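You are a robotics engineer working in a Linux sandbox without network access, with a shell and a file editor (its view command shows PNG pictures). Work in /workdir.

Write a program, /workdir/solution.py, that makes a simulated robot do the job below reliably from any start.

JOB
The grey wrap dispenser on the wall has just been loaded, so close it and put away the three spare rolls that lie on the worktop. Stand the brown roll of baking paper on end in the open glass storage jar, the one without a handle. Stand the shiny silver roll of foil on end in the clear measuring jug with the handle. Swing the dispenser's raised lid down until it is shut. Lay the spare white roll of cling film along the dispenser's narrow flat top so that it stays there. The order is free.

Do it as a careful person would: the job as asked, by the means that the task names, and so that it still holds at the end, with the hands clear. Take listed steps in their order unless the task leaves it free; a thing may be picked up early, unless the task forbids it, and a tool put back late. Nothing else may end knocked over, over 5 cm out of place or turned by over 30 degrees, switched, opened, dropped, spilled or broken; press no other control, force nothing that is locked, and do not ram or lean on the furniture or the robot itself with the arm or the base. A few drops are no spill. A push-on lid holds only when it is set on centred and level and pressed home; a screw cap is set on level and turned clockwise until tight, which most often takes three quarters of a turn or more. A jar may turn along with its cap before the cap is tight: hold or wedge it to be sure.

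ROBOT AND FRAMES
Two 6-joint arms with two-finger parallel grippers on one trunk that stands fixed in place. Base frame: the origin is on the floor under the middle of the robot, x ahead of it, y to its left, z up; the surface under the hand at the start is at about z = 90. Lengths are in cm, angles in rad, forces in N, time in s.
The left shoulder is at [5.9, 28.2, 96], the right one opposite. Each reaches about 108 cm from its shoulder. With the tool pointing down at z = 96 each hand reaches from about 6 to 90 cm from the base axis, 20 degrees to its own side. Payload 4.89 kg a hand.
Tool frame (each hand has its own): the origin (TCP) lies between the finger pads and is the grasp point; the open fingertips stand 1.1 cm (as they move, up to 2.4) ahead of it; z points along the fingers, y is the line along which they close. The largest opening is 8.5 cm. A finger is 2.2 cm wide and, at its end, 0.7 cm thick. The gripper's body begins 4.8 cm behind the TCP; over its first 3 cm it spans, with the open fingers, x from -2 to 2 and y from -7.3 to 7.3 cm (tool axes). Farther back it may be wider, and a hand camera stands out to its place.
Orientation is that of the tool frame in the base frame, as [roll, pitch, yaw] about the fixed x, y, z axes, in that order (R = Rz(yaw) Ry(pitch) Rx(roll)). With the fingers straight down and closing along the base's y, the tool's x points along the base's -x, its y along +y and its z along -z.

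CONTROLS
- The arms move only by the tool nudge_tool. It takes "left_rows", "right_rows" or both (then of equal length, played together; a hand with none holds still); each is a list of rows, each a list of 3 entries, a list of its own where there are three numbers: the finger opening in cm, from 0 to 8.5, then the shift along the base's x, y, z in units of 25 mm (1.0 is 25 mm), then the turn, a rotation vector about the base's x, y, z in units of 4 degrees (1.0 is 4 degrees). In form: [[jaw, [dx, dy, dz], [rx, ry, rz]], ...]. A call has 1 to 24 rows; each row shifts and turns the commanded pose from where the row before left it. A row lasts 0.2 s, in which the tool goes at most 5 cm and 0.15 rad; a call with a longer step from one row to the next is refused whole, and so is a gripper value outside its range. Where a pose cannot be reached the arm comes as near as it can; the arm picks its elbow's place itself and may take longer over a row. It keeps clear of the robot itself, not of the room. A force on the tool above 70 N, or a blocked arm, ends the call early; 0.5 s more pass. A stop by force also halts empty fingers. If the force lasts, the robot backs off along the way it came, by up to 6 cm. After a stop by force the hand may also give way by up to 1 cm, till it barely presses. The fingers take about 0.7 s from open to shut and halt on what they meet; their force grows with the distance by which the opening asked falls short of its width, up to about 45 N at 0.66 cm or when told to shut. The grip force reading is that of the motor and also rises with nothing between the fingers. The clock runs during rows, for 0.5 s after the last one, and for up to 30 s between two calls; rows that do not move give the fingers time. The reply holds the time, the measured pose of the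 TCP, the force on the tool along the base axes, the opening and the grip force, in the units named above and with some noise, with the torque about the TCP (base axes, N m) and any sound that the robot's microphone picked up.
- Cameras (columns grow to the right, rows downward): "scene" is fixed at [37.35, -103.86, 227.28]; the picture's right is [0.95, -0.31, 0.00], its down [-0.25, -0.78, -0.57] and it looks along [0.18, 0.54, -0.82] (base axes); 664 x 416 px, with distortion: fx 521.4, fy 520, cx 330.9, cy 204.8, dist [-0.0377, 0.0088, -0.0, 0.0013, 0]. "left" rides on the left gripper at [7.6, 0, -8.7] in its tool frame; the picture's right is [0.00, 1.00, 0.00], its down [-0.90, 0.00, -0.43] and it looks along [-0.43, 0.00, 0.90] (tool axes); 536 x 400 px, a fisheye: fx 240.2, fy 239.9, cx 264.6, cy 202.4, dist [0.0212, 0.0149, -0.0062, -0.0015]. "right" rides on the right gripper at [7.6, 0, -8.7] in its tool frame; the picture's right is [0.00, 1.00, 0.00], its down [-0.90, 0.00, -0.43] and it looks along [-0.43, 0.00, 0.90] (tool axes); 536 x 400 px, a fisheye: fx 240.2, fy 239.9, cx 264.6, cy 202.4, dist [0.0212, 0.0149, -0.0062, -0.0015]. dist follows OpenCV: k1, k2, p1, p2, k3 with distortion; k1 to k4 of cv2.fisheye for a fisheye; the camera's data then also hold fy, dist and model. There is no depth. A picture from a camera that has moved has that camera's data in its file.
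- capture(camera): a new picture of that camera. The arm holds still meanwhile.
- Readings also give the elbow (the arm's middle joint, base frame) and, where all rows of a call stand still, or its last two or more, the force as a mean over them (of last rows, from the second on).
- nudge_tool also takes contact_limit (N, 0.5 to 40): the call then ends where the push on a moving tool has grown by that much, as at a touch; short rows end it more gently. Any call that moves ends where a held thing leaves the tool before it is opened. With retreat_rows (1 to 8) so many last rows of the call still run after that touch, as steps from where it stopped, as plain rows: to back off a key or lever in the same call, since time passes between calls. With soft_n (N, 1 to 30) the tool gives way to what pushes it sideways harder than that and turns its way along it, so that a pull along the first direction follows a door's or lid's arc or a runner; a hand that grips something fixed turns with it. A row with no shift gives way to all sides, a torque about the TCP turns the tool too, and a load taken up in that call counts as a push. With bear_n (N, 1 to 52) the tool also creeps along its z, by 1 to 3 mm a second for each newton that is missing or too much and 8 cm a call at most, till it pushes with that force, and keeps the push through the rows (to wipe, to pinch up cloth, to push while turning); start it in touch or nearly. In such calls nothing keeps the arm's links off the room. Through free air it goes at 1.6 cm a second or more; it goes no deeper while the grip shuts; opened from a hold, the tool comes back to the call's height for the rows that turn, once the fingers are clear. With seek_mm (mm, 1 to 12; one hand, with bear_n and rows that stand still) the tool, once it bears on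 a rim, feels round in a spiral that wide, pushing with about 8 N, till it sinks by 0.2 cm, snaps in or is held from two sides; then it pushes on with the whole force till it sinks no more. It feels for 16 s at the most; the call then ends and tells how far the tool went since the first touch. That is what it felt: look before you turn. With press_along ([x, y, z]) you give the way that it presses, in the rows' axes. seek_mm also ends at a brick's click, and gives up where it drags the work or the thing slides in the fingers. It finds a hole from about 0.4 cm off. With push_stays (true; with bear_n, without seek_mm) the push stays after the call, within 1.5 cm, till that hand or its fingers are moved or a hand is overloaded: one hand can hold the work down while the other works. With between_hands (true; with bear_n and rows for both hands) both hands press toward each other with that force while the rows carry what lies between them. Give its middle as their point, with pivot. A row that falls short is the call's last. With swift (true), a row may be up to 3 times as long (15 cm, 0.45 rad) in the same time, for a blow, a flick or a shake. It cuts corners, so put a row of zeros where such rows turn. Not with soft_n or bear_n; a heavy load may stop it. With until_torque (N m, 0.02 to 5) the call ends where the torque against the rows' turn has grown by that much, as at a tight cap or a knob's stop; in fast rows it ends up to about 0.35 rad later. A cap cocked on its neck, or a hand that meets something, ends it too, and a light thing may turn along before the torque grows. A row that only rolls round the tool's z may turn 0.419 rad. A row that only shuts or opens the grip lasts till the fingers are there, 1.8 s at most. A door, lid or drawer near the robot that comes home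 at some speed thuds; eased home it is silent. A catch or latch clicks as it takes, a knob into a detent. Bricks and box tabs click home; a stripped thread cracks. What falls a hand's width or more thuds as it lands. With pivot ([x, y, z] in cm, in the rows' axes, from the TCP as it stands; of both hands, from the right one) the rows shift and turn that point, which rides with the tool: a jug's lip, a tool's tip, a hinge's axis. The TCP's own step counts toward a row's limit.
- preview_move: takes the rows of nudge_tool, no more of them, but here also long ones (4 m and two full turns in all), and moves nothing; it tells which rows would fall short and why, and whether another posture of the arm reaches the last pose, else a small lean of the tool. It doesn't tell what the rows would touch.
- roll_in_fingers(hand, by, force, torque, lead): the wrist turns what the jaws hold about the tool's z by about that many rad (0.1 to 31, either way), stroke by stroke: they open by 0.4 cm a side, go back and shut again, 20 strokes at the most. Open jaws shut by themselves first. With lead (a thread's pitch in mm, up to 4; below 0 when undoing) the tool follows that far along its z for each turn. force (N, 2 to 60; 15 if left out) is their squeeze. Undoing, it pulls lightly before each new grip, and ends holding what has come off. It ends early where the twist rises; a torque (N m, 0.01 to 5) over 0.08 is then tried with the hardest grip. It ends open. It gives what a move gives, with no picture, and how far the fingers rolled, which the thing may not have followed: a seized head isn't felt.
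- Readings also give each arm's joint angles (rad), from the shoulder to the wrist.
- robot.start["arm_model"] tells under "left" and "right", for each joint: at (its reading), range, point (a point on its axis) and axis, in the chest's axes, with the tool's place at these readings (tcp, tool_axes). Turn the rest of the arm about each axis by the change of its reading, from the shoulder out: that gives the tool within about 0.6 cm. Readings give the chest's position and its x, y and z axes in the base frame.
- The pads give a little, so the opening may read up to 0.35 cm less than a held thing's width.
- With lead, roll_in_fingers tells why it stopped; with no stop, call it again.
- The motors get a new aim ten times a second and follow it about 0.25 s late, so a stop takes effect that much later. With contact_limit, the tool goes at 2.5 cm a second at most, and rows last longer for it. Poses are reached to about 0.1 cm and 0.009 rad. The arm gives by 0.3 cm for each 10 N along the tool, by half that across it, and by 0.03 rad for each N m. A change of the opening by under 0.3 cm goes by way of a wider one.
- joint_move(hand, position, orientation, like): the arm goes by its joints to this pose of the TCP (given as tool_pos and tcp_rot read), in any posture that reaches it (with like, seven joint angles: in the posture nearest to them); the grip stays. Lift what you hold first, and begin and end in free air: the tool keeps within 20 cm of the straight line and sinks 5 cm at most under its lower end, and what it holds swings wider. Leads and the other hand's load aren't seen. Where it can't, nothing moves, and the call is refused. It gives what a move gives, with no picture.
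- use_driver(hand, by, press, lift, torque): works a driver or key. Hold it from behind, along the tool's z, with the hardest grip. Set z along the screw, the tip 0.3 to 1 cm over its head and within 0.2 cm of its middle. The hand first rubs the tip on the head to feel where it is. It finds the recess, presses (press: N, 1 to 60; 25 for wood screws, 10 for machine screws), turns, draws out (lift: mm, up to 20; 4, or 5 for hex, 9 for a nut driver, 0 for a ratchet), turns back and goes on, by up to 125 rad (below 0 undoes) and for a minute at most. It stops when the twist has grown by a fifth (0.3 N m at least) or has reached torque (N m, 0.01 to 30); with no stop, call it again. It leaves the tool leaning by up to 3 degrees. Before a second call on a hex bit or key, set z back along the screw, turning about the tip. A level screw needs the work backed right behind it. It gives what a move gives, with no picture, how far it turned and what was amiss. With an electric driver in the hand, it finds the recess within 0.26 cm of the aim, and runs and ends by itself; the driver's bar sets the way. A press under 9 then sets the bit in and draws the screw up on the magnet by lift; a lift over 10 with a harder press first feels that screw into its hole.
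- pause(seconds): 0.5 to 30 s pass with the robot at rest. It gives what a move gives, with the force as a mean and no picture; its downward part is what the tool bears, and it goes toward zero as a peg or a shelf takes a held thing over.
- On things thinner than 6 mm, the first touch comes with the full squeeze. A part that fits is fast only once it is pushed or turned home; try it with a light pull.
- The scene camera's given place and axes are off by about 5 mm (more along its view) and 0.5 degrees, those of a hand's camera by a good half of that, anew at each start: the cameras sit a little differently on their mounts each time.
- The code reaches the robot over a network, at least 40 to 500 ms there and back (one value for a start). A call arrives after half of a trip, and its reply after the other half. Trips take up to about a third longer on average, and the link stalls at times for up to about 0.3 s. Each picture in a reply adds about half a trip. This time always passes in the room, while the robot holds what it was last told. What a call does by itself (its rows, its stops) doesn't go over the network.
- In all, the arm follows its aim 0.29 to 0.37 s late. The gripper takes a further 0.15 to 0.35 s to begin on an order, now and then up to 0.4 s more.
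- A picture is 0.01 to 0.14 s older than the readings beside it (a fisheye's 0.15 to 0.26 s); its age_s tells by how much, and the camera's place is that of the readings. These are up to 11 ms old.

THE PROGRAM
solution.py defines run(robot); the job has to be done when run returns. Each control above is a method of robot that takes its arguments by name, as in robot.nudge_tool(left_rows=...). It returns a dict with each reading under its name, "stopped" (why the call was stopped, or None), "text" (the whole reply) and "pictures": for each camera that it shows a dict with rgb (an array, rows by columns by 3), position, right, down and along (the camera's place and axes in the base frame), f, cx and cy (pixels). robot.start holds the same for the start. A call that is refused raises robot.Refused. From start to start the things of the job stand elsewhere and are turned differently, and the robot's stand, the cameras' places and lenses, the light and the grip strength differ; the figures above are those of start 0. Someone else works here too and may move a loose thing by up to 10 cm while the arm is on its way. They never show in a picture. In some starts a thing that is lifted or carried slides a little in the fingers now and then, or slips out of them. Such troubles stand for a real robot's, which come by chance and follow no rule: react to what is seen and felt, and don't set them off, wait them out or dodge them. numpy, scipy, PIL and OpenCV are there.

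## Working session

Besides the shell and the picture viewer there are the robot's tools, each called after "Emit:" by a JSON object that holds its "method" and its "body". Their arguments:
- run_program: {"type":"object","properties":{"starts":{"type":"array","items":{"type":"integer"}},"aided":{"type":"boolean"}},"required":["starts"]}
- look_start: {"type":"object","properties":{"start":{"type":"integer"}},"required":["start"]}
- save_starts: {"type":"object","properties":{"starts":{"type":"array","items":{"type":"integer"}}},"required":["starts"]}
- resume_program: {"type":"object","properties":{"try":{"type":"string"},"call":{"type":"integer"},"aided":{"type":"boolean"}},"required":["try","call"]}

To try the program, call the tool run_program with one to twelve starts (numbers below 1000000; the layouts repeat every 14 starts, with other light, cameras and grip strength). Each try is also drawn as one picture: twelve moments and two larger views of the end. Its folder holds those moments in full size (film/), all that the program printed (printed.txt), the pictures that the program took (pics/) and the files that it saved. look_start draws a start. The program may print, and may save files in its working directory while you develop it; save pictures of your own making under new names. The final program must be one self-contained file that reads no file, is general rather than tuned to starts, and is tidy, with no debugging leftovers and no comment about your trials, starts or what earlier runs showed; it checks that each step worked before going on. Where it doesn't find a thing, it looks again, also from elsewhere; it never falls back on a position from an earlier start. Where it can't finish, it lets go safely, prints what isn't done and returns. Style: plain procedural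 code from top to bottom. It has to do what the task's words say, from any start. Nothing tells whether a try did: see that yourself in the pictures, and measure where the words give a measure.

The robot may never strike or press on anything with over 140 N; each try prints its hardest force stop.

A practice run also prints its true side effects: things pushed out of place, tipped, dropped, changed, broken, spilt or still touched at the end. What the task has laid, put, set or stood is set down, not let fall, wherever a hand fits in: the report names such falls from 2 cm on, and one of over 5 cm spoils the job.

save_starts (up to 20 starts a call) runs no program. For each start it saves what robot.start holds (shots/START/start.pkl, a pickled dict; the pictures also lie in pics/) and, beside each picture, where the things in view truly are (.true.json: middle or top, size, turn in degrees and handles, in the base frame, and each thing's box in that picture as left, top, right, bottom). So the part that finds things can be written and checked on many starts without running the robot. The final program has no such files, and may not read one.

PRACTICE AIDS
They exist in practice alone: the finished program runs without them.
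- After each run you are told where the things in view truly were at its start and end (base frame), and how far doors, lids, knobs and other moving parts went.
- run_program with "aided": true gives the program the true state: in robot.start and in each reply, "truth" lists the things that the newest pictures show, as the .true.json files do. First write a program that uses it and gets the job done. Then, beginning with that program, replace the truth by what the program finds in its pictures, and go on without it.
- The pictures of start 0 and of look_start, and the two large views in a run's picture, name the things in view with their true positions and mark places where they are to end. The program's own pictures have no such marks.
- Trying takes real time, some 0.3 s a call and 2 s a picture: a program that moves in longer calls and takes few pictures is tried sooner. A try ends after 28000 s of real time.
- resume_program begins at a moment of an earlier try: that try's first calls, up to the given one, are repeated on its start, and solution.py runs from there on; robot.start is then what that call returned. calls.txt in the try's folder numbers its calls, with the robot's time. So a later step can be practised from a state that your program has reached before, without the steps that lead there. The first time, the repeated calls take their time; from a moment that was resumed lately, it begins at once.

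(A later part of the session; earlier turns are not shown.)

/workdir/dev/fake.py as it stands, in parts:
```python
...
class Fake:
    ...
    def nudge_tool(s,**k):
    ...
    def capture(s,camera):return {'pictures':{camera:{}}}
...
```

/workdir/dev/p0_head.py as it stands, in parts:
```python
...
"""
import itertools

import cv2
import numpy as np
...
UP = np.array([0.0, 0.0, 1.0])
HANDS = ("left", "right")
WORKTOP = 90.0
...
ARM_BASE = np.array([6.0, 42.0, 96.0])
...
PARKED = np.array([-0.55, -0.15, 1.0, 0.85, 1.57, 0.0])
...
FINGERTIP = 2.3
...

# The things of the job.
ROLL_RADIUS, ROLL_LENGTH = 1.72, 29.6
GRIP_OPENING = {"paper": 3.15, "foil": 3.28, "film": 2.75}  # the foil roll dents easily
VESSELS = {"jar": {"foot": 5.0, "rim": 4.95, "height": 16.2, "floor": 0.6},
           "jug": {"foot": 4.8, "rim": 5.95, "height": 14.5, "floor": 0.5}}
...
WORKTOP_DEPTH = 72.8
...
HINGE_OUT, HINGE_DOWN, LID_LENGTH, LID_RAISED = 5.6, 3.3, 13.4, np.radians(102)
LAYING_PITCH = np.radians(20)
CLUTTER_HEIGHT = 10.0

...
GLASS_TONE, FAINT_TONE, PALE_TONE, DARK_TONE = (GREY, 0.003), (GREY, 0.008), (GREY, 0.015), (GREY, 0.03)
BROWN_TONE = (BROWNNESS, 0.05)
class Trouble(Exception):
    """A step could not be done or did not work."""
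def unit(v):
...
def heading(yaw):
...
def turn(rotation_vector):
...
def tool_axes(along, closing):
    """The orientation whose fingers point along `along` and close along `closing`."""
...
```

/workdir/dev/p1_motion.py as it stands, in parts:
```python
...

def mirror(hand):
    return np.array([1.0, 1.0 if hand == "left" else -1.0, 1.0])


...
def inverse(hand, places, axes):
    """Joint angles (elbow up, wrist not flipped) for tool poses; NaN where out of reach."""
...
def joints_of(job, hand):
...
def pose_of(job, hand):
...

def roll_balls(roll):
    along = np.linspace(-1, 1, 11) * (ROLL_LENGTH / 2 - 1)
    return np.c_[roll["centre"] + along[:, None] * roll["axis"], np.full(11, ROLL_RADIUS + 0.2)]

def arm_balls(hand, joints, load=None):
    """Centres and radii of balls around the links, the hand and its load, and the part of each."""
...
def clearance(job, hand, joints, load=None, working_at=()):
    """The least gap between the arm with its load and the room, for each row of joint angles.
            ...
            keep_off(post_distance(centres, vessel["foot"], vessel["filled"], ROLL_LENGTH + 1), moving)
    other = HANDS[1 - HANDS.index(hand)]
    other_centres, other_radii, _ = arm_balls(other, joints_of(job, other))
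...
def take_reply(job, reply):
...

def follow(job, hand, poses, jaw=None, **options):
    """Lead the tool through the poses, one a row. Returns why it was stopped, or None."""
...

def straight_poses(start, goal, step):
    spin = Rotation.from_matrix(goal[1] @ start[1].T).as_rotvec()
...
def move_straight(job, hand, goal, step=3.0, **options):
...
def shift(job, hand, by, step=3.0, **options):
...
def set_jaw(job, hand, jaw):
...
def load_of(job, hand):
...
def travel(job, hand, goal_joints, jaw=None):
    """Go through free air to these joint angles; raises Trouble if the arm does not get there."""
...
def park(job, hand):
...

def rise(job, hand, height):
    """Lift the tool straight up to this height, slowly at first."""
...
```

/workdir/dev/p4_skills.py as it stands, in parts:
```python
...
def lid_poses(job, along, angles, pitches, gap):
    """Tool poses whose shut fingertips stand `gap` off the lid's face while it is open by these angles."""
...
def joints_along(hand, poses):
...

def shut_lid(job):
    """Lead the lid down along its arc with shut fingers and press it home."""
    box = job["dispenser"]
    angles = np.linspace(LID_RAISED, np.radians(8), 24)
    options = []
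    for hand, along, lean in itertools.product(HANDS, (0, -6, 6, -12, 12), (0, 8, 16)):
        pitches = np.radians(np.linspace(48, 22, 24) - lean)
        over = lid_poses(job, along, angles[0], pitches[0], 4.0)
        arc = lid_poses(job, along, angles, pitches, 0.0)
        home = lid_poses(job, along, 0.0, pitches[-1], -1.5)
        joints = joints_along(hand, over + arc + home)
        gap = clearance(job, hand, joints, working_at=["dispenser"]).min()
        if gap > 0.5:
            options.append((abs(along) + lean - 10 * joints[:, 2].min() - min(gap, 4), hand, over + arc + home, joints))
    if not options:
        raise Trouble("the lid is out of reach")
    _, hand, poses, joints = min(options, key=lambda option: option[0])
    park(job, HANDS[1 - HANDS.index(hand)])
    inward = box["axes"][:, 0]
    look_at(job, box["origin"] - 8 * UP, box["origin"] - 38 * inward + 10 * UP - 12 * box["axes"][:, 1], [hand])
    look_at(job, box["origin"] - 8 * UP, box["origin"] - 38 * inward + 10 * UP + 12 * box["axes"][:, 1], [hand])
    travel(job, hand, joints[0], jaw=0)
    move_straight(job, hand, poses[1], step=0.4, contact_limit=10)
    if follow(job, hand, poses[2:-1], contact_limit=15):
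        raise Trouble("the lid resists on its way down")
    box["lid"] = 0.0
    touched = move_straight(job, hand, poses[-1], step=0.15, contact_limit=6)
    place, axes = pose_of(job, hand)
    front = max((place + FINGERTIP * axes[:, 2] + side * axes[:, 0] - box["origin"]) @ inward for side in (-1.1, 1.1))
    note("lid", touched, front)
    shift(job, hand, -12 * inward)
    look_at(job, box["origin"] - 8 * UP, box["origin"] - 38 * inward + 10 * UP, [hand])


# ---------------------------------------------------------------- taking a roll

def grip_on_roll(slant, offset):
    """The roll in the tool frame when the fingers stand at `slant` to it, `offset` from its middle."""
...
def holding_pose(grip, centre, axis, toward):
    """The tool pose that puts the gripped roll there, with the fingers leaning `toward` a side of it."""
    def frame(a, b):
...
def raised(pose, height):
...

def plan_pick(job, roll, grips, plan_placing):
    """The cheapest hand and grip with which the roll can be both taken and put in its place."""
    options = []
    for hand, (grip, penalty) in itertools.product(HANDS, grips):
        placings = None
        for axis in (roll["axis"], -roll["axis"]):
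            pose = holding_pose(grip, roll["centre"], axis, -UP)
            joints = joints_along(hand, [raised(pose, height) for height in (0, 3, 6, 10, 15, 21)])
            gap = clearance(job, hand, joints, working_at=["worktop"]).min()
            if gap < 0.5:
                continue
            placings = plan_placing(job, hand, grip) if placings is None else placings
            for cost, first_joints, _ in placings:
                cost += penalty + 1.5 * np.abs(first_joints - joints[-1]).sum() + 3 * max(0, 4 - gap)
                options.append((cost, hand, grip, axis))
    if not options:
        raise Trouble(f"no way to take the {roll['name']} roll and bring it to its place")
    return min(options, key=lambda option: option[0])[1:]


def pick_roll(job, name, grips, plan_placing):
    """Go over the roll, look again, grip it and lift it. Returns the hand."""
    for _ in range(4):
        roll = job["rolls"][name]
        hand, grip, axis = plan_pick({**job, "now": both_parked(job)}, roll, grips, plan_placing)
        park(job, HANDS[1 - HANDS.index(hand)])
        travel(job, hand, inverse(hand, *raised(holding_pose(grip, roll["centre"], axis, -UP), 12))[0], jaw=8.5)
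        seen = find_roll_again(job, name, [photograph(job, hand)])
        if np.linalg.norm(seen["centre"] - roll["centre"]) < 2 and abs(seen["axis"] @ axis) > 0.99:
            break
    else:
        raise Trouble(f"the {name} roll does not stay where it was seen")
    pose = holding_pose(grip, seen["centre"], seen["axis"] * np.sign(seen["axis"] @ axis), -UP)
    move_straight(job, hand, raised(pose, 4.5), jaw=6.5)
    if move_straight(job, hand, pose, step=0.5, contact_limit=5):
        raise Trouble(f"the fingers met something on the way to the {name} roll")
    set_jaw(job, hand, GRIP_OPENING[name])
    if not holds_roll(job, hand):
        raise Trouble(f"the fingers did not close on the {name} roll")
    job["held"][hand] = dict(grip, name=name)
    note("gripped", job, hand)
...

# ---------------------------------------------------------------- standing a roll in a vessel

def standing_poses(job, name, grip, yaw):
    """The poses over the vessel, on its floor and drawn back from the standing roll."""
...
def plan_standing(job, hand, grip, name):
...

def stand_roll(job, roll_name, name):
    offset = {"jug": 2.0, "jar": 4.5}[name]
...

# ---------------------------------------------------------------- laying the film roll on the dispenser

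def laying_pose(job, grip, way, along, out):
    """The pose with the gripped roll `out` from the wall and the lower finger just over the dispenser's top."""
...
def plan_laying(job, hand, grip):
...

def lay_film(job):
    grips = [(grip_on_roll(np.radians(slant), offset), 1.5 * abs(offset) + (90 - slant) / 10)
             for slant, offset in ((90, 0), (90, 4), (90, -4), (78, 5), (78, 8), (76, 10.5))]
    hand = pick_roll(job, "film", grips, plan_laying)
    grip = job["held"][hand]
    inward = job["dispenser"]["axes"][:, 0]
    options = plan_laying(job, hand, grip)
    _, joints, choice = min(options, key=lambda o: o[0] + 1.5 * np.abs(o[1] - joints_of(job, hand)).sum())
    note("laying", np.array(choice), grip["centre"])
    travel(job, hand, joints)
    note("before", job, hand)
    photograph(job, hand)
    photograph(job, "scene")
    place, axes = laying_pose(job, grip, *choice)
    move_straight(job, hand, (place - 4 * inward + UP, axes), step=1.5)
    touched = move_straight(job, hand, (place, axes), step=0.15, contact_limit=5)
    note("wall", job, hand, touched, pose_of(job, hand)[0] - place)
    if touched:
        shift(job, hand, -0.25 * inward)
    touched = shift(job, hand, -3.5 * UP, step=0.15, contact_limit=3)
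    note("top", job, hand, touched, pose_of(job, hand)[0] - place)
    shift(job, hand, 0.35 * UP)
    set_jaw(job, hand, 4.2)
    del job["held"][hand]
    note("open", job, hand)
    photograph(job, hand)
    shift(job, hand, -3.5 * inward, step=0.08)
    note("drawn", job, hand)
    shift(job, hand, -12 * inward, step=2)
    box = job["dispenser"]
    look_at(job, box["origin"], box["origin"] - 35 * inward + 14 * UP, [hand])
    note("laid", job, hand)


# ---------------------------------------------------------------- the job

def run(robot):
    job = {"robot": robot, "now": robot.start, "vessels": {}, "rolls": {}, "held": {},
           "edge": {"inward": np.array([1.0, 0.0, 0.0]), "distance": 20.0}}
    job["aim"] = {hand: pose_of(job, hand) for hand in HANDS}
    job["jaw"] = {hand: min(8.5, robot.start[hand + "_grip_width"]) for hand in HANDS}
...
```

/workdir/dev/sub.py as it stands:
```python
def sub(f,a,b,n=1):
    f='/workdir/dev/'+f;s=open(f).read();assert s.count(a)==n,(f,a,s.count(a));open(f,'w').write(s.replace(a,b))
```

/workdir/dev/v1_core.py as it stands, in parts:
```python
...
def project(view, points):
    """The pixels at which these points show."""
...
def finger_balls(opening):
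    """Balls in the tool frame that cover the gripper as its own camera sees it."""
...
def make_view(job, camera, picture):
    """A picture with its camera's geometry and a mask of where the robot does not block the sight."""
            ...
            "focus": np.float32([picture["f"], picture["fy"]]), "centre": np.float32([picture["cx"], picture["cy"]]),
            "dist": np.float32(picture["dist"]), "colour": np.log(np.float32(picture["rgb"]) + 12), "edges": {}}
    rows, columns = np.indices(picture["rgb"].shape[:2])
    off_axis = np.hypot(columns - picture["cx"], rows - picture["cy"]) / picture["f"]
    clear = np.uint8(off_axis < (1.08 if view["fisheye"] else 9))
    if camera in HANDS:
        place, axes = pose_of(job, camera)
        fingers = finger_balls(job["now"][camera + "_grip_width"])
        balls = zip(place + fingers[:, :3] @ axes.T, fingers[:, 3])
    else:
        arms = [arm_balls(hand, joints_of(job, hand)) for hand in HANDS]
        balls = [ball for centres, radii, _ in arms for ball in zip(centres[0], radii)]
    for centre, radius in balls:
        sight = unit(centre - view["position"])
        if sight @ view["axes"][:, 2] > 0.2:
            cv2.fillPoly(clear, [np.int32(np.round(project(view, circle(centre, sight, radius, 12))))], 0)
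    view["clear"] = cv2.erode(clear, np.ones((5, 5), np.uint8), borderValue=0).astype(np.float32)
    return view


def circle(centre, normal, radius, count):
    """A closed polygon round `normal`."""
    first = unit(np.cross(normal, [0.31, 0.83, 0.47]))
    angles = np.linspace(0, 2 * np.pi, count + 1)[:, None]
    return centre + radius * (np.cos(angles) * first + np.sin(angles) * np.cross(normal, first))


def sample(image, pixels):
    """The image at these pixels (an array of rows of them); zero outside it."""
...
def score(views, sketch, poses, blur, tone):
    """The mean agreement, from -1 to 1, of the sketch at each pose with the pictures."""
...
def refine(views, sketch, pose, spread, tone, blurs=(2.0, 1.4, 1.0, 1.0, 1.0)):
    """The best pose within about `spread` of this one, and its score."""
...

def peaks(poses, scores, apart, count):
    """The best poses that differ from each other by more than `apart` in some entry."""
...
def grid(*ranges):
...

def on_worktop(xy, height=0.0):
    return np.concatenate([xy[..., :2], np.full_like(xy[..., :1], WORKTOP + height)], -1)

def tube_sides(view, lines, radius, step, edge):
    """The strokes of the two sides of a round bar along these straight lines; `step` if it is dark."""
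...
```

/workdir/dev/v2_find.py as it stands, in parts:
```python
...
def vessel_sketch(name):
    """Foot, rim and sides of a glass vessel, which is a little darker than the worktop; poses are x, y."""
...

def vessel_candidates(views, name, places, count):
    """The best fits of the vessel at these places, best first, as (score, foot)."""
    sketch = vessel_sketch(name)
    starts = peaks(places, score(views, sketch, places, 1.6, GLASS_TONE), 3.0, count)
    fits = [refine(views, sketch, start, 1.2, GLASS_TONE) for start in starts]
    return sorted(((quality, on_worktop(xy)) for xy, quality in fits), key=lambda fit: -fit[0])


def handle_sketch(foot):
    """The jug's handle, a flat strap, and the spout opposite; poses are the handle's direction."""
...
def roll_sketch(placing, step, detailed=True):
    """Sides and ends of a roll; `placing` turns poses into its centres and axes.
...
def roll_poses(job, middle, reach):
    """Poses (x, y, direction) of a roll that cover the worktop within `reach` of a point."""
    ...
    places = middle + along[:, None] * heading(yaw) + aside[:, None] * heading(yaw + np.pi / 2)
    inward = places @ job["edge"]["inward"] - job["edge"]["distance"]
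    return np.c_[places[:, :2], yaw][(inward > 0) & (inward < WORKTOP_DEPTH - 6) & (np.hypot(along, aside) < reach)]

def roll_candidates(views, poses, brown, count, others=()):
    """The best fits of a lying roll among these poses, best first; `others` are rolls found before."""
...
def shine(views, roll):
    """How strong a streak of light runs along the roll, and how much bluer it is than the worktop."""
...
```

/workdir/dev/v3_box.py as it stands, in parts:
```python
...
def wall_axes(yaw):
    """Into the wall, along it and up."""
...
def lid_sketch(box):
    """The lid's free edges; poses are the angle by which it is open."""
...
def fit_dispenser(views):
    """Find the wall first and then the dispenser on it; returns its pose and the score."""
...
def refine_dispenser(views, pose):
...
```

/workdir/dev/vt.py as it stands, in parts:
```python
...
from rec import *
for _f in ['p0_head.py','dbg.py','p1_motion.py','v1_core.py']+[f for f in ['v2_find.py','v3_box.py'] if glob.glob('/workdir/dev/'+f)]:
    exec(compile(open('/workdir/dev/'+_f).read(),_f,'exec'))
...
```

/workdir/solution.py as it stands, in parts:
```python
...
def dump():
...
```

View /tmp/m.png

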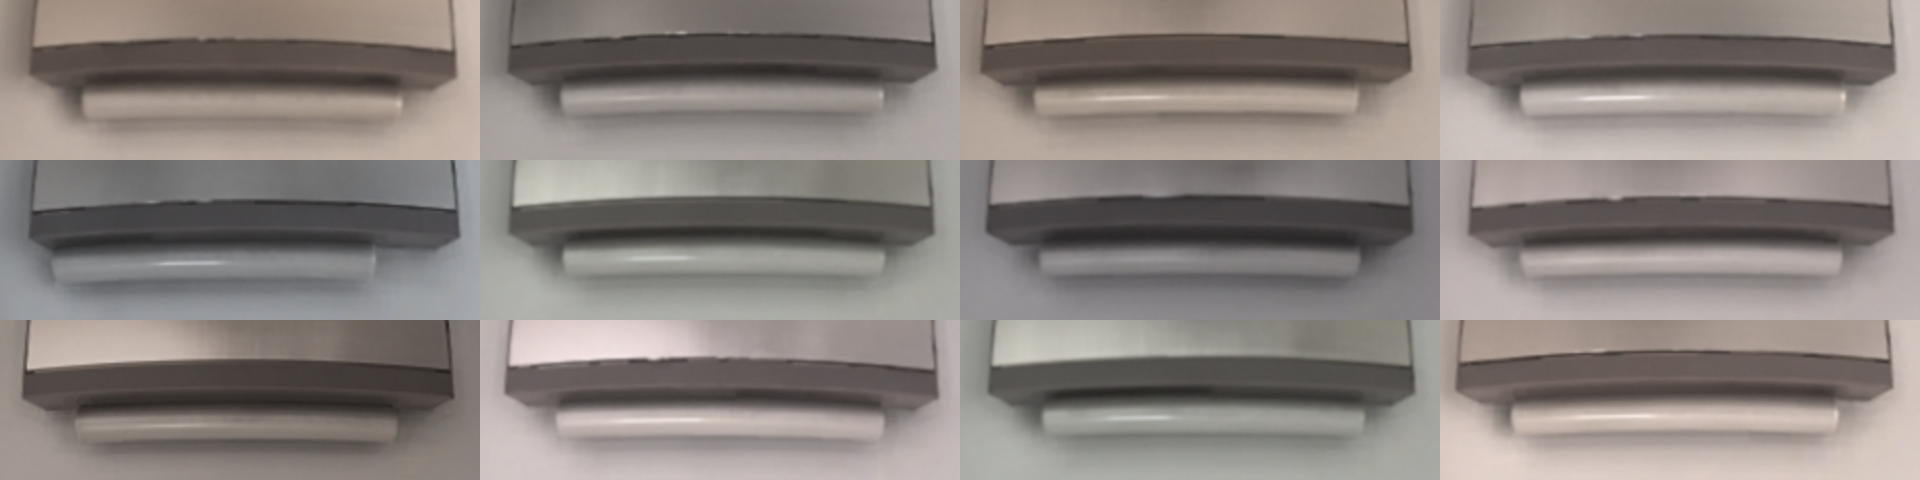

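```bash
cd /workdir/dev && cp p4_skills.py old_p4.py && cp p3_look.py old_p3.py && python3 - <<'E'
import sys;sys.path.insert(0,'.')
from sub import sub
# ---- head
sub('p0_head.py','import itertools\n','import itertools\nimport re\n')
# ---- motion
s=open('p1_motion.py').read()
a=s.index('def follow(');b=s.index('def straight_poses(')
s=s[:a]+'''def play_rows(job, hand, poses, options):
    rows = []
    place, axes = job["aim"][hand]
    for next_place, next_axes in poses:
        spin = Rotation.from_matrix(next_axes @ axes.T).as_rotvec()
        rows.append([job["jaw"][hand], ((next_place - place) / 2.5).tolist(), (spin / np.radians(4)).tolist()])
        place, axes = next_place, next_axes
    try:
        reply = job["robot"].nudge_tool(**{hand + "_rows": rows}, **options)
    except job["robot"].Refused as refusal:
        raise Trouble(f"a move was refused: {refusal}")
    job["aim"][hand] = (place, axes)
    if take_reply(job, reply):
        return reply["stopped"]
    if np.linalg.norm(pose_of(job, hand)[0] - place) > 1.5:
        job["aim"][hand] = pose_of(job, hand)
        return "the arm fell short"
    return None


def follow(job, hand, poses, jaw=None, **options):
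    """Lead the tool through the poses, one a row. Returns why it was stopped, or None."""
    if jaw is not None:
        job["jaw"][hand] = float(jaw)
    restarts = 0
    while poses:
        batch, poses = poses[:24], poses[24:]
        stopped = play_rows(job, hand, batch, options)
        if hand in job["held"] and not holds_roll(job, hand):
            raise Trouble(f"the {job['held'].pop(hand)['name']} roll slipped out of the fingers")
        slid = re.search(r"row (\\d+).*left the tool", stopped or "")
        if slid and restarts < 5:
            restarts += 1
            rest = batch[int(slid[1]) - 1:] or batch[-1:]
            poses = straight_poses(job["aim"][hand], rest[0], 2.0) + rest[1:] + poses
        elif stopped:
            return stopped
    return None


'''+s[b:]
s=s.replace('''def mirror(hand):''','''def other_hand(hand):
    return HANDS[1 - HANDS.index(hand)]


def mirror(hand):''').replace('other = HANDS[1 - HANDS.index(hand)]','other = other_hand(hand)')
s=s.replace('''def rise(job''','''def as_if_parked(job):
    """The job with both arms parked, for choosing which of them is to do a step."""
    return dict(job, now={hand + "_joint angles": np.insert(PARKED, 2, 0) for hand in HANDS})


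def rise(job''')
open('p1_motion.py','w').write(s)
# ---- core
s=open('v1_core.py').read()
a=s.index('    rows, columns = np.indices');b=s.index('def circle(')
s=s[:a]+'''    rows, columns = np.indices(picture["rgb"].shape[:2])
    off_axis = np.hypot(columns - picture["cx"], rows - picture["cy"]) / picture["f"]
    view["clear"] = np.float32(off_axis < (1.08 if view["fisheye"] else 9))
    if camera in HANDS:
        return hiding(view, carried(job, camera, finger_balls(job["now"][camera + "_grip_width"])))
    arms = [arm_balls(hand, joints_of(job, hand)) for hand in HANDS]
    return hiding(view, np.vstack([np.c_[centres[0], radii] for centres, radii, _ in arms]))


def carried(job, hand, balls):
    """Balls in the tool frame, brought into the base frame."""
    place, axes = pose_of(job, hand)
    return np.c_[place + balls[:, :3] @ axes.T, balls[:, 3]]


def hiding(view, balls):
    """The view without the pixels that these balls cover."""
    clear = view["clear"].copy()
    for centre, radius in zip(balls[:, :3], balls[:, 3]):
        sight = unit(centre - view["position"])
        if sight @ view["axes"][:, 2] > 0.2:
            cv2.fillPoly(clear, [np.int32(np.round(project(view, circle(centre, sight, radius, 12))))], 0)
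    return dict(view, clear=cv2.erode(clear, np.ones((5, 5), np.uint8), borderValue=0), edges={})


'''+s[b:]
s=s.replace(''', "colour": np.log(np.float32(picture["rgb"]) + 12), "edges": {}}''',''', "colour": np.log(np.float32(picture["rgb"]) + 12)}''')
s=s.replace('''def peaks(''','''def best_of(views, sketch, poses, tone):
    """The best of these poses, and its score."""
    scores = score(views, sketch, poses, 1.2, tone)
    return poses[np.argmax(scores)], scores.max()


def peaks(''')
open('v1_core.py','w').write(s)
sub('p1_motion.py','''def roll_balls(roll):
    along = np.linspace(-1, 1, 11) * (ROLL_LENGTH / 2 - 1)
    return np.c_[roll["centre"] + along[:, None] * roll["axis"], np.full(11, ROLL_RADIUS + 0.2)]''','''def roll_balls(roll, count=11):
    along = np.linspace(-1, 1, count) * (ROLL_LENGTH / 2 - 1)
    return np.c_[roll["centre"] + along[:, None] * roll["axis"], np.full(count, ROLL_RADIUS + 0.2)]''')
# ---- finders
sub('v2_find.py','''def vessel_candidates(views, name, places, count):
    """The best fits of the vessel at these places, best first, as (score, foot)."""
    sketch = vessel_sketch(name)
    starts = peaks(places, score(views, sketch, places, 1.6, GLASS_TONE), 3.0, count)
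    fits = [refine(views, sketch, start, 1.2, GLASS_TONE) for start in starts]
    return sorted(((quality, on_worktop(xy)) for xy, quality in fits), key=lambda fit: -fit[0])
''','''def fit_vessel(job, views, name, middle, reach):
    """The foot of the vessel where it fits best within `reach` of a point, and the score."""
    steps = np.arange(-reach, reach + 0.1, 0.9)
    places = middle[:2] + grid(steps, steps)
    usable = on_the_worktop(job, places) & (np.linalg.norm(places - middle[:2], axis=1) <= reach)
    for other in set(job["vessels"]) - {name}:
        usable &= np.linalg.norm(places - job["vessels"][other]["foot"][:2], axis=1) > 8
    sketch, places = vessel_sketch(name), np.vstack([middle[:2], places[usable]])
    starts = peaks(places, score(views, sketch, places, 1.6, GLASS_TONE), 3.0, 6)
    xy, quality = max((refine(views, sketch, start, 1.2, GLASS_TONE) for start in starts), key=lambda fit: fit[1])
    return on_worktop(xy), quality
''')
sub('v2_find.py','''    inward = places @ job["edge"]["inward"] - job["edge"]["distance"]
    return np.c_[places[:, :2], yaw][(inward > 0) & (inward < WORKTOP_DEPTH - 6) & (np.hypot(along, aside) < reach)]''','''    return np.c_[places[:, :2], yaw][on_the_worktop(job, places) & (np.hypot(along, aside) < reach)]''')
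sub('v1_core.py','''def tube_sides(''','''def on_the_worktop(job, places):
    inward = places[:, :2] @ job["edge"]["inward"][:2] - job["edge"]["distance"]
    return (inward > 0) & (inward < WORKTOP_DEPTH - 4)


def tube_sides(''')
open('v2_find.py','a').write('''

def in_fingers(job, hand):
    """The held roll; poses are how far it has swung about the closing axis and lies off the middle."""
    place, axes = pose_of(job, hand)
    grip = job["held"][hand]

    def placing(poses):
        swung = axes @ turn(poses[:, :1] * [0, 1, 0])
        return place + swung @ grip["centre"] + poses[:, 1:2] * axes[:, 1], swung @ grip["axis"]
    return placing


def tip_sketch(placing, step):
    """The end of a roll that points away from the camera; the poses' third entry adds to its radius."""
    def sketch(view, poses):
        centres, axes = (part[:, None] for part in placing(poses))
        end, radius = centres + ROLL_LENGTH / 2 * axes, ROLL_RADIUS + poses[:, 2:, None]
        across = unit(np.cross(end - view["position"], axes))
        angles = np.linspace(0.1, np.pi - 0.1, 9)[:, None]
        arc = end + radius * (np.cos(angles) * across - np.sin(angles) * np.cross(axes, across))
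        before, beyond = (end + np.linspace(start, start + 4, 5)[:, None] * axes for start in (-4, 1))
        return [(arc, -2 * step, 2 * (1 - step)), *tube_sides(view, before, radius, -step, 1 - step),
                *tube_sides(view, beyond, radius, step / 2, (step - 1) / 2)]
    return sketch
''')
for f in ('v1_core.py','v2_find.py','v3_box.py'):
    s=open(f).read().replace('on_the_worktop','over_worktop').replace('on_worktop','at_worktop');open(f,'w').write(s)
E
cat > p3_look.py <<'E'


# ---------------------------------------------------------------- looking

def photograph(job, camera):
    take_reply(job, job["robot"].pause(seconds=0.5))
    return make_view(job, camera, job["robot"].capture(camera=camera)["pictures"][camera])


def look_at(job, target, eye, hands=HANDS):
    """Bring a free hand to a place near `eye`, point it at the target and take a picture."""
    spread = np.r_[0, np.geomspace(2, 40, 300)][:, None] * [1, 1, 0.5]
    eyes = eye + np.random.default_rng(1).normal(size=spread.shape) * spread
    sideways = job["dispenser"]["axes"][:, 1] if "dispenser" in job else np.array([0.0, 1.0, 0.0])
    axes = np.array([tool_axes(target - place, sideways) for place in eyes])
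    options = []
    for hand in hands:
        joints = inverse(hand, eyes, axes)
        gaps = clearance(as_if_parked(job), hand, joints)
        costs = np.linalg.norm(eyes - eye, axis=1) + 0.25 * np.linalg.norm(eye - ARM_BASE * mirror(hand))
        costs += 2 * np.abs(joints - joints_of(job, hand)).sum(1)
        options += [(costs[i], hand, joints[i]) for i in np.flatnonzero(gaps > 4)]
    if not options:
        raise Trouble("no place to look from")
    _, hand, joints = min(options, key=lambda option: option[0])
    park(job, other_hand(hand))
    travel(job, hand, joints, jaw=8.5)
    return photograph(job, hand)


def in_front(job, out, along, height):
    """The point so far out from the wall, along it from the dispenser's middle and over the worktop."""
    box = job["dispenser"]
    return at_worktop(box["origin"] + box["axes"] @ [-out, along, 0], height)


def note_dispenser(job, pose):
    axes = wall_axes(pose[3])
    job.setdefault("dispenser", {"lid": LID_RAISED}).update(origin=pose[:3], axes=axes, yaw=pose[3])
    job["edge"] = {"inward": axes[:, 0], "distance": pose[:3] @ axes[:, 0] - WORKTOP_DEPTH}


def look_at_dispenser(job, along):
    box = job["dispenser"]
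    return look_at(job, box["origin"] - 6 * UP, box["origin"] + box["axes"] @ [-37, along, 18])


def find_dispenser(job):
    """Find the dispenser from afar, looking ahead and then to the sides, and measure it from close by."""
    views = []
    for yaw in (0.0, 0.7, -0.7):
        for hand in HANDS:
            eye = np.array([44.0, 30.0, 140.0]) * mirror(hand)
            views.append(look_at(job, eye + 45 * heading(yaw) - 40 * UP, eye, [hand]))
        pose, quality = fit_dispenser(views[-2:] + [photograph(job, "scene")])
        if quality > 0.5:
            note_dispenser(job, pose)
            pose, quality = refine_dispenser([look_at_dispenser(job, along) for along in (-13, 13)], pose)
        if quality > 0.5:
            note_dispenser(job, pose)
            return
    job.pop("dispenser", None)
    raise Trouble("the dispenser is nowhere to be seen")


def note_vessel(job, views, name, foot):
    vessel = job["vessels"].setdefault(name, {})
    moved = "foot" not in vessel or np.linalg.norm(vessel["foot"] - foot) > 2
    vessel["foot"] = foot
    if name == "jug" and moved:
        yaws = np.radians(np.arange(0.0, 360, 3))[:, None]
        vessel["handle"] = heading(best_of(views, handle_sketch(foot), yaws, GLASS_TONE)[0][0])


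def find_vessel_again(job, view, name):
    """Look for the vessel where it stood and around there; tells whether it is in sight."""
    old = job["vessels"][name]["foot"]
    foot, quality = fit_vessel(job, [view], name, old, 1.5)
    elsewhere, better = fit_vessel(job, [view], name, old, 13)
    if better > max(0.45, quality + 0.12):
        foot, quality = elsewhere, better
    if quality > 0.33:
        note_vessel(job, [view], name, foot)
    return quality > 0.33


def find_rolls(job, views, names):
    """Tell the paper by its colour, and the foil from the film by its shine."""
    poses = roll_poses(job, in_front(job, 40, 0, 0), 80)
    found = {}
    if "paper" in names:
        brown = roll_candidates(views, poses, True, 4)
        found.update(zip(["paper"], (roll for roll in brown if roll["quality"] > 0.45 and shine(views, roll) < -0.5)))
    pale_names = [name for name in ("film", "foil") if name in names]
    if pale_names:
        pale = roll_candidates(views, poses, False, 12, found.values())
        pale = [roll for roll in pale if roll["quality"] > 0.43 and shine(views, roll) > -0.3][:len(pale_names)]
        pale.sort(key=lambda roll: shine(views, roll))
        if len(pale) == 1 and len(pale_names) == 2:
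            pale_names = [pale_names[int(shine(views, pale[0]) > 0.2)]]
        found.update(zip(pale_names, pale))
    return found


def survey(job):
    """Find the empty vessels and the rolls that are still to be put away; look from elsewhere if one is missing."""
    rolls = [name for name in GRIP_OPENING if name in job["to_do"]]
    vessels = [vessel for name, vessel in VESSEL_FOR.items() if name in rolls]
    for out, height, alongs in ((52, 42, (45, 15, -15, -45)), (38, 38, (-56, -28, 0, 28, 56))):
        views = [look_at(job, in_front(job, out + 5, along, 0), in_front(job, out, along, height)) for along in alongs]
        job["vessels"] = {name: vessel for name, vessel in job["vessels"].items() if name not in vessels}
        for name in list(vessels):
            foot, quality = fit_vessel(job, views, name, in_front(job, 40, 0, 0), 85)
            if quality > 0.39:
                note_vessel(job, views, name, foot)
                vessels.remove(name)
        job["rolls"] = {**(job["rolls"] if out < 52 else {}), **find_rolls(job, views, rolls)}
        if not vessels and len(job["rolls"]) == len(rolls):
            return


def find_roll_again(job, view, name):
    """Look for the roll from close by, where it lay and around there."""
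    old = job["rolls"].pop(name)
    least, most = {"paper": (-9, -0.5), "film": (-0.3, 0.33), "foil": (0.29, 9)}[name]
    for roll in roll_candidates([view], roll_poses(job, old["centre"], 14), name == "paper", 5):
        doubt = 0.1 if np.linalg.norm(roll["centre"] - old["centre"]) < 2.5 else 0.0
        if roll["quality"] > 0.52 - doubt and least - doubt < shine([view], roll) < most + doubt:
            job["rolls"][name] = roll
            return roll
    raise Trouble(f"the {name} roll is not where it was seen")


def tone_of(name):
    """What the edges of this roll are looked for in, and the weight of its being brighter than beside it."""
    return (BROWN_TONE, 0.7) if name == "paper" else (FAINT_TONE, 0.0)


def holds_roll(job, hand):
    """Whether the roll is between the fingers; a light grip is checked in the hand's picture."""
    if abs(job["now"][hand + "_grip_width"] - 2 * ROLL_RADIUS) > 0.75:
        return False
    if job["now"][hand + "_finger_force"] > 2.5:
        return True
    view = photograph(job, hand)
    tone, step = tone_of(job["held"][hand]["name"])
    poses = grid(np.linspace(-0.3, 0.3, 21), np.linspace(-0.5, 0.5, 11))
    return best_of([view], roll_sketch(in_fingers(job, hand), step, detailed=False), poses, tone)[1] > 0.42


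def see_how_held(job, view, hand):
    """Correct the grip by how far the roll's end is seen to have swung in the fingers."""
    grip = job["held"][hand]
    tone, step = tone_of(grip["name"])
    poses = grid(np.linspace(-0.35, 0.35, 71), np.linspace(-0.6, 0.6, 13), np.linspace(-0.15, 0.15, 3))
    scores = score([view], tip_sketch(in_fingers(job, hand), step), poses, 1.2, tone) - 0.5 * poses[:, 0] ** 2
    if scores.max() > 0.3:
        swing = turn([0, poses[np.argmax(scores), 0], 0])
        grip.update(centre=swing @ grip["centre"], axis=swing @ grip["axis"])


def past_roll(job, view, hand):
    """The hand's view without the roll that it holds."""
    return hiding(view, carried(job, hand, roll_balls(job["held"][hand], 30)))


def lid_is_shut(job):
    box = job["dispenser"]
    angles = np.radians(np.arange(0.0, 115, 2))[:, None]
    angle = best_of([look_at_dispenser(job, 0)], lid_sketch(box), angles, PALE_TONE)[0][0]
    box["lid"] = 0.0 if angle < np.radians(11) else LID_RAISED
    return box["lid"] == 0.0


def film_lies_on_top(job):
    box = job["dispenser"]

    def placing(poses):
        centres = box["origin"] + (poses[:, :3] + [0, 0, ROLL_RADIUS]) @ box["axes"].T
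        return centres, box["axes"][:, 1] + poses[:, 3:] * box["axes"][:, 0]
    poses = grid(np.linspace(-5.3, -1.7, 5), np.arange(-10, 10.1, 0.5), np.linspace(-0.9, 0.9, 7), (-0.06, 0, 0.06))
    return any(best_of([look_at_dispenser(job, along)], roll_sketch(placing, 0.5), poses, PALE_TONE)[1] > 0.36
               for along in (0, 12))


def roll_stands_in(job, name):
    """Whether the roll is seen standing, or leaning, in its vessel."""
    vessel_name = VESSEL_FOR[name]
    vessel = job["vessels"][vessel_name]
    vessel["filled"] = 7.0

    def placing(poses):
        axes = unit(np.c_[poses[:, 2:] - poses[:, :2], np.full(len(poses), VESSELS[vessel_name]["height"])])
        return at_worktop(vessel["foot"][:2] + poses[:, :2], 0.6) + ROLL_LENGTH / 2 * axes, axes
    tone, step = tone_of(name)
    poses = grid(*[np.linspace(-2.8, 2.8, 7)] * 2, *[np.linspace(-4, 4, 11)] * 2)
    for along in (15, -15):
        eye = vessel["foot"] + job["dispenser"]["axes"] @ [14, along, 46]
        view = look_at(job, vessel["foot"] + 8 * UP, eye)
        if find_vessel_again(job, view, vessel_name):
            if best_of([view], roll_sketch(placing, step), poses, tone)[1] > 0.42:
                return True
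    del vessel["filled"]
    return False
E
python3 - <<'E'
s=open('/workdir/dev/old_p4.py').read()
def between(a,b):return s[s.index(a):s.index(b)]
out=s[:s.index('def shut_lid')]+'''def shut_lid(job):
    """Lead the lid down along its arc with shut fingers and press it home."""
    box = job["dispenser"]
    inward = box["axes"][:, 0]
    angles = np.linspace(LID_RAISED, np.radians(8), 24)
    options = []
    for hand, along, lean in itertools.product(HANDS, (0, -6, 6, -12, 12), (0, 8, 16)):
        pitches = np.radians(np.linspace(48, 22, 24) - lean)
        over = lid_poses(job, along, angles[0], pitches[0], 4.0)
        arc = lid_poses(job, along, angles, pitches, 0.0)
        home = lid_poses(job, along, 0.0, pitches[-1], -2.0)
        joints = joints_along(hand, over + arc + home)
        gap = clearance(as_if_parked(job), hand, joints[:-1], working_at=["dispenser"]).min()
        if gap > 0.5 and not np.isnan(joints).any():
            options.append((abs(along) + lean - 10 * joints[:, 2].min() - min(gap, 4), hand, arc + home, joints[0]))
    if not options:
        raise Trouble("the lid is out of reach")
    _, hand, poses, over = min(options, key=lambda option: option[0])
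    park(job, other_hand(hand))
    travel(job, hand, over, jaw=0)
    move_straight(job, hand, poses[0], step=0.4, contact_limit=10)
    if follow(job, hand, straight_poses(job["aim"][hand], poses[1], 1.0) + poses[2:-1], contact_limit=15):
        raise Trouble("the lid resists on its way down")
    box["lid"] = 0.0
    if not move_straight(job, hand, poses[-1], step=0.15, contact_limit=6):
        raise Trouble("the lid did not come to a stop")
    place, axes = pose_of(job, hand)
    front = (place + FINGERTIP * axes[:, 2] - box["origin"]) @ inward + 1.1 * abs(axes[:, 0] @ inward)
    if abs(front + LID_FRONT) < 1.5:
        note_dispenser(job, np.r_[box["origin"] + (front + LID_FRONT) * inward, box["yaw"]])
    shift(job, hand, -12 * inward)


'''+between('# ---------------------------------------------------------------- taking a roll','def plan_pick')+'''def plan_pick(job, roll, grips, plan_placing):
    """The cheapest hand, grip and way round with which the roll can be both taken and put in its place."""
    options = []
    for hand, (grip, penalty) in itertools.product(HANDS, grips):
        placings = None
        for axis in (roll["axis"], -roll["axis"]):
            pose = holding_pose(grip, roll["centre"], axis, -UP)
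            joints = joints_along(hand, [raised(pose, height) for height in (0, 3, 6, 10, 17, 21)])
            gap = clearance(job, hand, joints, working_at=["worktop"]).min()
            if gap < 0.5:
                continue
            failures = sum(np.linalg.norm(place - pose[0]) < 1.5 and np.trace(axes.T @ pose[1]) > 2.98
                           for place, axes in job["blocked"])
            placings = plan_placing(job, hand, grip) if placings is None else placings
            for cost, first_joints, _ in placings:
                cost += penalty + 1.5 * np.abs(first_joints - joints[-1]).sum() + 3 * max(0, 4 - gap) + 50 * failures
                options.append((cost, hand, grip, axis))
    if not options:
        raise Trouble("no way to take the roll and bring it to its place")
    return min(options, key=lambda option: option[0])[1:]


def pick_roll(job, name, grips, plan_placing):
    """Go over the roll, look again on the way down, grip it and lift it. Returns the hand."""
    roll = job["rolls"][name]
    hand, grip, axis = plan_pick(as_if_parked(job), roll, grips, plan_placing)
    pose = holding_pose(grip, roll["centre"], axis, -UP)
    park(job, other_hand(hand))
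    travel(job, hand, inverse(hand, *raised(pose, 17))[0], jaw=8.5)
    for height in (10, 4.5):
        view = photograph(job, hand)
        seen = find_roll_again(job, view, name)
        for vessel_name, vessel in job["vessels"].items():
            if np.linalg.norm(vessel["foot"] - pose[0]) < 30 and "filled" not in vessel:
                find_vessel_again(job, view, vessel_name)
        axis = seen["axis"] * np.sign(seen["axis"] @ axis)
        pose = holding_pose(grip, seen["centre"], axis, -UP)
        joints = joints_along(hand, [pose, raised(pose, height)])
        if (np.linalg.norm(seen["centre"] - roll["centre"]) > 3 or abs(axis @ roll["axis"]) < 0.98
                or clearance(job, hand, joints, working_at=["worktop"]).min() < -0.7):
            raise Trouble(f"something has been moved at the {name} roll")
        move_straight(job, hand, raised(pose, height), jaw=8.5 if height > 5 else 6.5)
    if move_straight(job, hand, pose, step=0.5, contact_limit=5):
        job["blocked"].append(pose)
        raise Trouble(f"the fingers met something on the way to the {name} roll")
    set_jaw(job, hand, GRIP_OPENING[name])
    del job["rolls"][name]
    job["held"][hand] = dict(grip, name=name, taken_from=(seen["centre"], axis))
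    if rise(job, hand, pose[0][2] + 21):
        raise Trouble(f"the {name} roll could not be lifted")
    return hand


def let_go(job, hand, *openings):
    del job["held"][hand]
    for opening in openings:
        set_jaw(job, hand, opening)


def back_away(job, hand):
    """Lift a held roll, or draw open fingers back, until the hand is clear of the room."""
    for _ in range(5):
        if clearance(job, hand, joints_of(job, hand), load_of(job, hand))[0] > 1:
            return
        if hand not in job["held"] and job["jaw"][hand] < 5.6:
            set_jaw(job, hand, 5.6)
        shift(job, hand, 4 * (UP if hand in job["held"] else -job["aim"][hand][1][:, 2]), step=1.0)


def put_back(job, hand):
    """Lay the held roll where it was taken from, or failing that set it down right below."""
    grip = job["held"][hand]
    try:
        pose = holding_pose(grip, *grip["taken_from"], -UP)
        travel(job, hand, inverse(hand, *raised(pose, 19))[0])
        move_straight(job, hand, raised(pose, 12))
    except Trouble as trouble:
        print(trouble)
    if hand in job["held"]:
        shift(job, hand, (WORKTOP + 1 - job["aim"][hand][0][2]) * UP, step=0.3, contact_limit=4)
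        let_go(job, hand, 4.0, 5.6)


def free_hands(job):
    for hand in HANDS:
        try:
            back_away(job, hand)
            if hand in job["held"]:
                put_back(job, hand)
        except Trouble as trouble:
            print(trouble)
        back_away(job, hand)


'''+between('# ---------------------------------------------------------------- standing a roll','def stand_roll')+'''def choose_placing(job, hand, options):
    """Of these (cost, first joint angles, choice), the choice that is best from where the arm is."""
    if not options:
        raise Trouble("no way to bring the roll to its place")
    return min(options, key=lambda option: option[0] + 1.5 * np.abs(option[1] - joints_of(job, hand)).sum())[2]


def look_into(job, hand, name):
    """Carry the roll to beside the vessel and see where the vessel stands now."""
    grip = job["held"][hand]
    yaw = choose_placing(job, hand, plan_standing(job, hand, grip, name))
    place, axes = standing_poses(job, name, grip, yaw)[0]
    axes = axes @ turn([0, np.arctan2(grip["axis"][0], grip["axis"][2]) - STANDING_SLANT, 0])
    places = [place - back * heading(yaw) + side * axes[:, 1]
              for back, side in [*itertools.product((12, 6, 18), (13, -13)), (8, 8), (8, -8), (0, 0)]]
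    joints = inverse(hand, np.array(places), np.array([axes] * len(places)))
    for aside in joints[clearance(job, hand, joints, roll_balls(grip)) > 1][:3]:
        travel(job, hand, aside)
        view = photograph(job, hand)
        see_how_held(job, view, hand)
        if find_vessel_again(job, past_roll(job, view, hand), name):
            return
    raise Trouble(f"the {name} is not where it was seen")


def lower_into(job, hand, name, nudge):
    """Lower the roll until it meets the vessel's floor; goes up again and says no if it is not inside."""
    grip = job["held"][hand]
    yaw = choose_placing(job, hand, plan_standing(job, hand, grip, name))
    travel(job, hand, inverse(hand, *standing_poses(job, name, grip, yaw)[0])[0])
    see_how_held(job, photograph(job, hand), hand)
    over, down = ((place + nudge * heading(yaw), axes) for place, axes in standing_poses(job, name, grip, yaw)[:2])
    move_straight(job, hand, over, step=1.0)
    if not move_straight(job, hand, raised(down, 7), step=0.5, contact_limit=3):
        view = past_roll(job, photograph(job, hand), hand)
        if fit_vessel(job, [view], name, job["vessels"][name]["foot"], 1.5)[1] > 0.27:
            if move_straight(job, hand, raised(down, -3), step=0.2, contact_limit=3):
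                if job["aim"][hand][0][2] < down[0][2] + 5:
                    return True
    rise(job, hand, over[0][2] + 3)
    return False


def stand_roll(job, roll_name):
    name = VESSEL_FOR[roll_name]
    offset = {"jug": 2.0, "jar": 4.5}[name]
    grips = [(grip_on_roll(STANDING_SLANT + steeper, offset), 14 * steeper) for steeper in np.radians([0, 10, 22, 36])]
    hand = pick_roll(job, roll_name, grips, lambda *choice: plan_standing(*choice, name))
    for nudge in (0.0, 0.0, 2.0, -2.0):
        look_into(job, hand, name)
        if lower_into(job, hand, name, nudge):
            let_go(job, hand, 3.9, 5.6)
            shift(job, hand, -11 * job["aim"][hand][1][:, 2], step=1.0)
            shift(job, hand, 6 * UP, jaw=8.5)
            return
    raise Trouble(f"the {roll_name} roll does not go into the {name}")


'''+between('# ---------------------------------------------------------------- laying the film','def lay_film')+'''def lay_film(job):
    """Set the roll down on the top against the wall, and draw the lower finger out from under it slowly."""
    grips = [(grip_on_roll(np.radians(slant), offset), 1.5 * abs(offset) + (90 - slant) / 10)
             for slant, offset in ((90, 0), (90, 4), (90, -4), (78, 5), (78, 8), (76, 10.5))]
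    hand = pick_roll(job, "film", grips, plan_laying)
    grip = job["held"][hand]
    inward = job["dispenser"]["axes"][:, 0]
    place, axes = laying_pose(job, grip, *choose_placing(job, hand, plan_laying(job, hand, grip)))
    travel(job, hand, inverse(hand, place - 13 * inward + UP, axes)[0])
    move_straight(job, hand, (place - 4 * inward + UP, axes), step=1.5)
    if move_straight(job, hand, (place, axes), step=0.15, contact_limit=5):
        shift(job, hand, -0.25 * inward)
    if (place - job["aim"][hand][0]) @ inward > 3.2:
        raise Trouble("the film roll met something before the wall")
    if not shift(job, hand, -4 * UP, step=0.15, contact_limit=3):
        raise Trouble("the dispenser's top was not felt")
    shift(job, hand, 0.35 * UP)
    let_go(job, hand, 4.2)
    shift(job, hand, -3.5 * inward, step=0.08)
    shift(job, hand, -12 * inward, step=2)


# ---------------------------------------------------------------- the job

def do_step(job, name):
    if name == "lid":
        return shut_lid(job)
    if name not in job["rolls"] or name in VESSEL_FOR and VESSEL_FOR[name] not in job["vessels"]:
        survey(job)
    if name not in job["rolls"]:
        raise Trouble(f"the {name} roll is nowhere to be seen")
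    if name == "film":
        return lay_film(job)
    if VESSEL_FOR[name] not in job["vessels"]:
        raise Trouble(f"the {VESSEL_FOR[name]} is nowhere to be seen")
    return stand_roll(job, name)


def is_done(job, name):
    if name == "lid":
        return lid_is_shut(job)
    if name in job["rolls"]:
        return False
    if name == "film":
        return film_lies_on_top(job)
    return VESSEL_FOR[name] in job["vessels"] and roll_stands_in(job, name)


def attempt(job, action, *arguments):
    """The action's result; after trouble, None, with the hands empty and clear."""
    try:
        return action(job, *arguments)
    except Trouble as trouble:
        print(trouble)
        free_hands(job)
        return None


def run(robot):
    job = {"robot": robot, "now": robot.start, "vessels": {}, "rolls": {}, "held": {}, "blocked": [],
           "edge": {"inward": np.array([1.0, 0.0, 0.0]), "distance": 20.0}, "to_do": list(STEPS)}
    job["aim"] = {hand: pose_of(job, hand) for hand in HANDS}
    job["jaw"] = {hand: min(8.5, robot.start[hand + "_grip_width"]) for hand in HANDS}
    for hand in HANDS:
        attempt(job, rise, hand, WORKTOP + 32)
    attempt(job, find_dispenser)
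    if "dispenser" in job:
        attempt(job, survey)
        for name in STEPS:
            for _ in range(5):
                attempt(job, do_step, name)
                if attempt(job, is_done, name):
                    job["to_do"].remove(name)
                    break
    for hand in HANDS:
        attempt(job, park, hand)
    for name in job["to_do"]:
        print("Not done:", STEPS[name])
'''
open('/workdir/dev/p4_skills.py','w').write(out)
import sys;sys.path.insert(0,'/workdir/dev')
from sub import sub
sub('p0_head.py','LAYING_PITCH = np.radians(20)\n','LID_FRONT = 6.25\nLAYING_PITCH, STANDING_SLANT = np.radians(20), np.radians(42)\n')
sub('p0_head.py','# The things of the job.\n','''# The job and its things.
STEPS = {"lid": "shutting the dispenser's lid", "film": "laying the cling film on the dispenser",
         "foil": "standing the foil in the jug", "paper": "standing the baking paper in the jar"}
VESSEL_FOR = {"foil": "jug", "paper": "jar"}
''')
E
cat > dbg2.py <<'E'


# ======== debugging wrappers
import pickle, sys, time
RECORDS, TRUTH, JOB = [], {}, [None]
NAMES = {"paper": "new baking paper roll", "foil": "new kitchen foil roll", "film": "new cling film roll",
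         "jar": "glass storage jar", "jug": "measuring jug"}
LOG = open("log.txt", "w")
_print = print
def log(*a):
    t = JOB[0]["now"]["t"] if JOB[0] else 0
    _print(f"{t:.0f}", *[np.round(x, 2) if isinstance(x, (float, np.floating, np.ndarray)) else x for x in a], file=LOG, flush=True)
def print(*a):
    log("PRINT", *a); _print(f"[{JOB[0]['now']['t']:.0f}]", *a)
def absorb(reply):
    for thing in reply.get("truth", []):
        TRUTH[thing["name"]] = thing
def wrap(name, after):
    inner = globals()[name]
    def outer(*a, **k):
        r = inner(*a, **k)
        try: after(r, *a, **k)
        except Exception as e: log("dbg", name, repr(e))
        return r
    globals()[name] = outer
def caller():
    f, out = sys._getframe(2), []
    while f and len(out) < 2:
        if f.f_code.co_name not in ("outer", "<listcomp>", "<genexpr>", "photograph", "<lambda>"): out.append(f.f_code.co_name)
        f = f.f_back
    return "/".join(out)
def photograph(job, camera):
    take_reply(job, job["robot"].pause(seconds=0.5))
    reply = job["robot"].capture(camera=camera); absorb(reply)
    by = (lambda: caller())()
    RECORDS.append({"camera": camera, "by": by, "truth": dict(TRUTH), "seen": reply.get("truth"),
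                    "now": {k: v for k, v in job["now"].items() if k not in ("pictures", "text", "arm_model")},
                    "held": {h: dict(g) for h, g in job["held"].items()}, "pic": dict(reply["pictures"][camera]),
                    "job": pickle.loads(pickle.dumps({k: job.get(k) for k in ("dispenser", "edge", "vessels", "rolls")}))})
    log("PIC", len(RECORDS) - 1, camera, by)
    return make_view(job, camera, reply["pictures"][camera])
def box_err(p):
    t = TRUTH.get("dispenser top")
    if not t: return p
    y = np.radians(t["yaw"] + 90.0)
    return np.r_[(p[:3] - np.array(t["top"]) - 3.1 * heading(y)) @ wall_axes(y), np.degrees(p[3] - y)]
def ves_err(n, foot):
    t = TRUTH.get(NAMES[n])
    return foot[:2] - (np.array(t["centre"])[:2] - (1.42 * heading(np.radians(t["yaw"] * 1.0))[:2] if n == "jug" else 0)) if t else foot[:2]
def roll_err(r):
    ts = [(np.linalg.norm(r["centre"] - TRUTH[NAMES[n]]["centre"]), n) for n in GRIP_OPENING if NAMES[n] in TRUTH]
    return f"{min(ts)[1]} {min(ts)[0]:.1f}" if ts and min(ts)[0] < 5 else str(r["centre"][:2].round(1))
wrap("fit_dispenser", lambda r, v: log("far box", box_err(r[0]), r[1]))
wrap("refine_dispenser", lambda r, v, p: len(v) == 2 and log("close box", box_err(r[0]), r[1]))
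wrap("note_dispenser", lambda r, j, p: log("box", box_err(p)))
wrap("fit_vessel", lambda r, j, v, n, m, reach: log("  vessel", n, reach, ves_err(n, r[0]), r[1]))
wrap("note_vessel", lambda r, j, v, n, f: n == "jug" and log("  handle", np.degrees(np.arctan2(*j["vessels"][n]["handle"][1::-1])), TRUTH.get(NAMES[n], {}).get("yaw")))
wrap("roll_candidates", lambda r, v, *a: log("  rolls", *[f"| {roll_err(x)} q{x['quality']:.2f} s{shine(v, x):.2f}" for x in r[:3]]))
wrap("best_of", lambda r, v, s, p, t: log("  best", s.__qualname__.split(".")[0], r[0], r[1]))
wrap("see_how_held", lambda r, j, v, h: log("  slant", np.degrees(np.arctan2(j["held"][h]["axis"][0], j["held"][h]["axis"][2]))))
wrap("plan_pick", lambda r, *a: log("pick", r[0], np.degrees(np.arctan2(r[1]["axis"][0], r[1]["axis"][2])), r[1]["centre"] @ r[1]["axis"]))
wrap("choose_placing", lambda r, *a: log("  placing", r))
wrap("is_done", lambda r, j, n: log("DONE?", n, r))
def _rows(r, j, h, poses, o):
    absorb(j["now"]); n = j["now"]
    heard = re.search(r"heard:.*", n["text"])
    if r or heard or h in j["held"] and not o:
        log("   ", h, pose_of(j, h)[0].round(1), "w", n[h + "_grip_width"], "F", n[h + "_finger_force"], n[h + "_wrist_force"], (r or "")[:75], heard[0] if heard else "")
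wrap("play_rows", _rows)
_attempt, _run = attempt, run
def attempt(job, *a):
    JOB[0] = job
    return _attempt(job, *a)
def run(robot):
    absorb(robot.start)
    try:
        _run(robot)
        _print("finished", JOB[0]["now"]["t"], "cpu", round(time.process_time()))
    finally:
        pickle.dump(RECORDS, open("records.pkl", "wb"))
E
cat > b.sh <<'E'
#!/bin/bash
cd /workdir/dev; ./build.sh p0_head.py p1_motion.py v1_core.py v3_box.py v2_find.py p3_look.py p4_skills.py "$@"; python3 -m pyflakes ../solution.py 2>/dev/null
E
chmod +x b.sh; ./b.sh dbg2.py
```

```text
1389 ../solution.py
```

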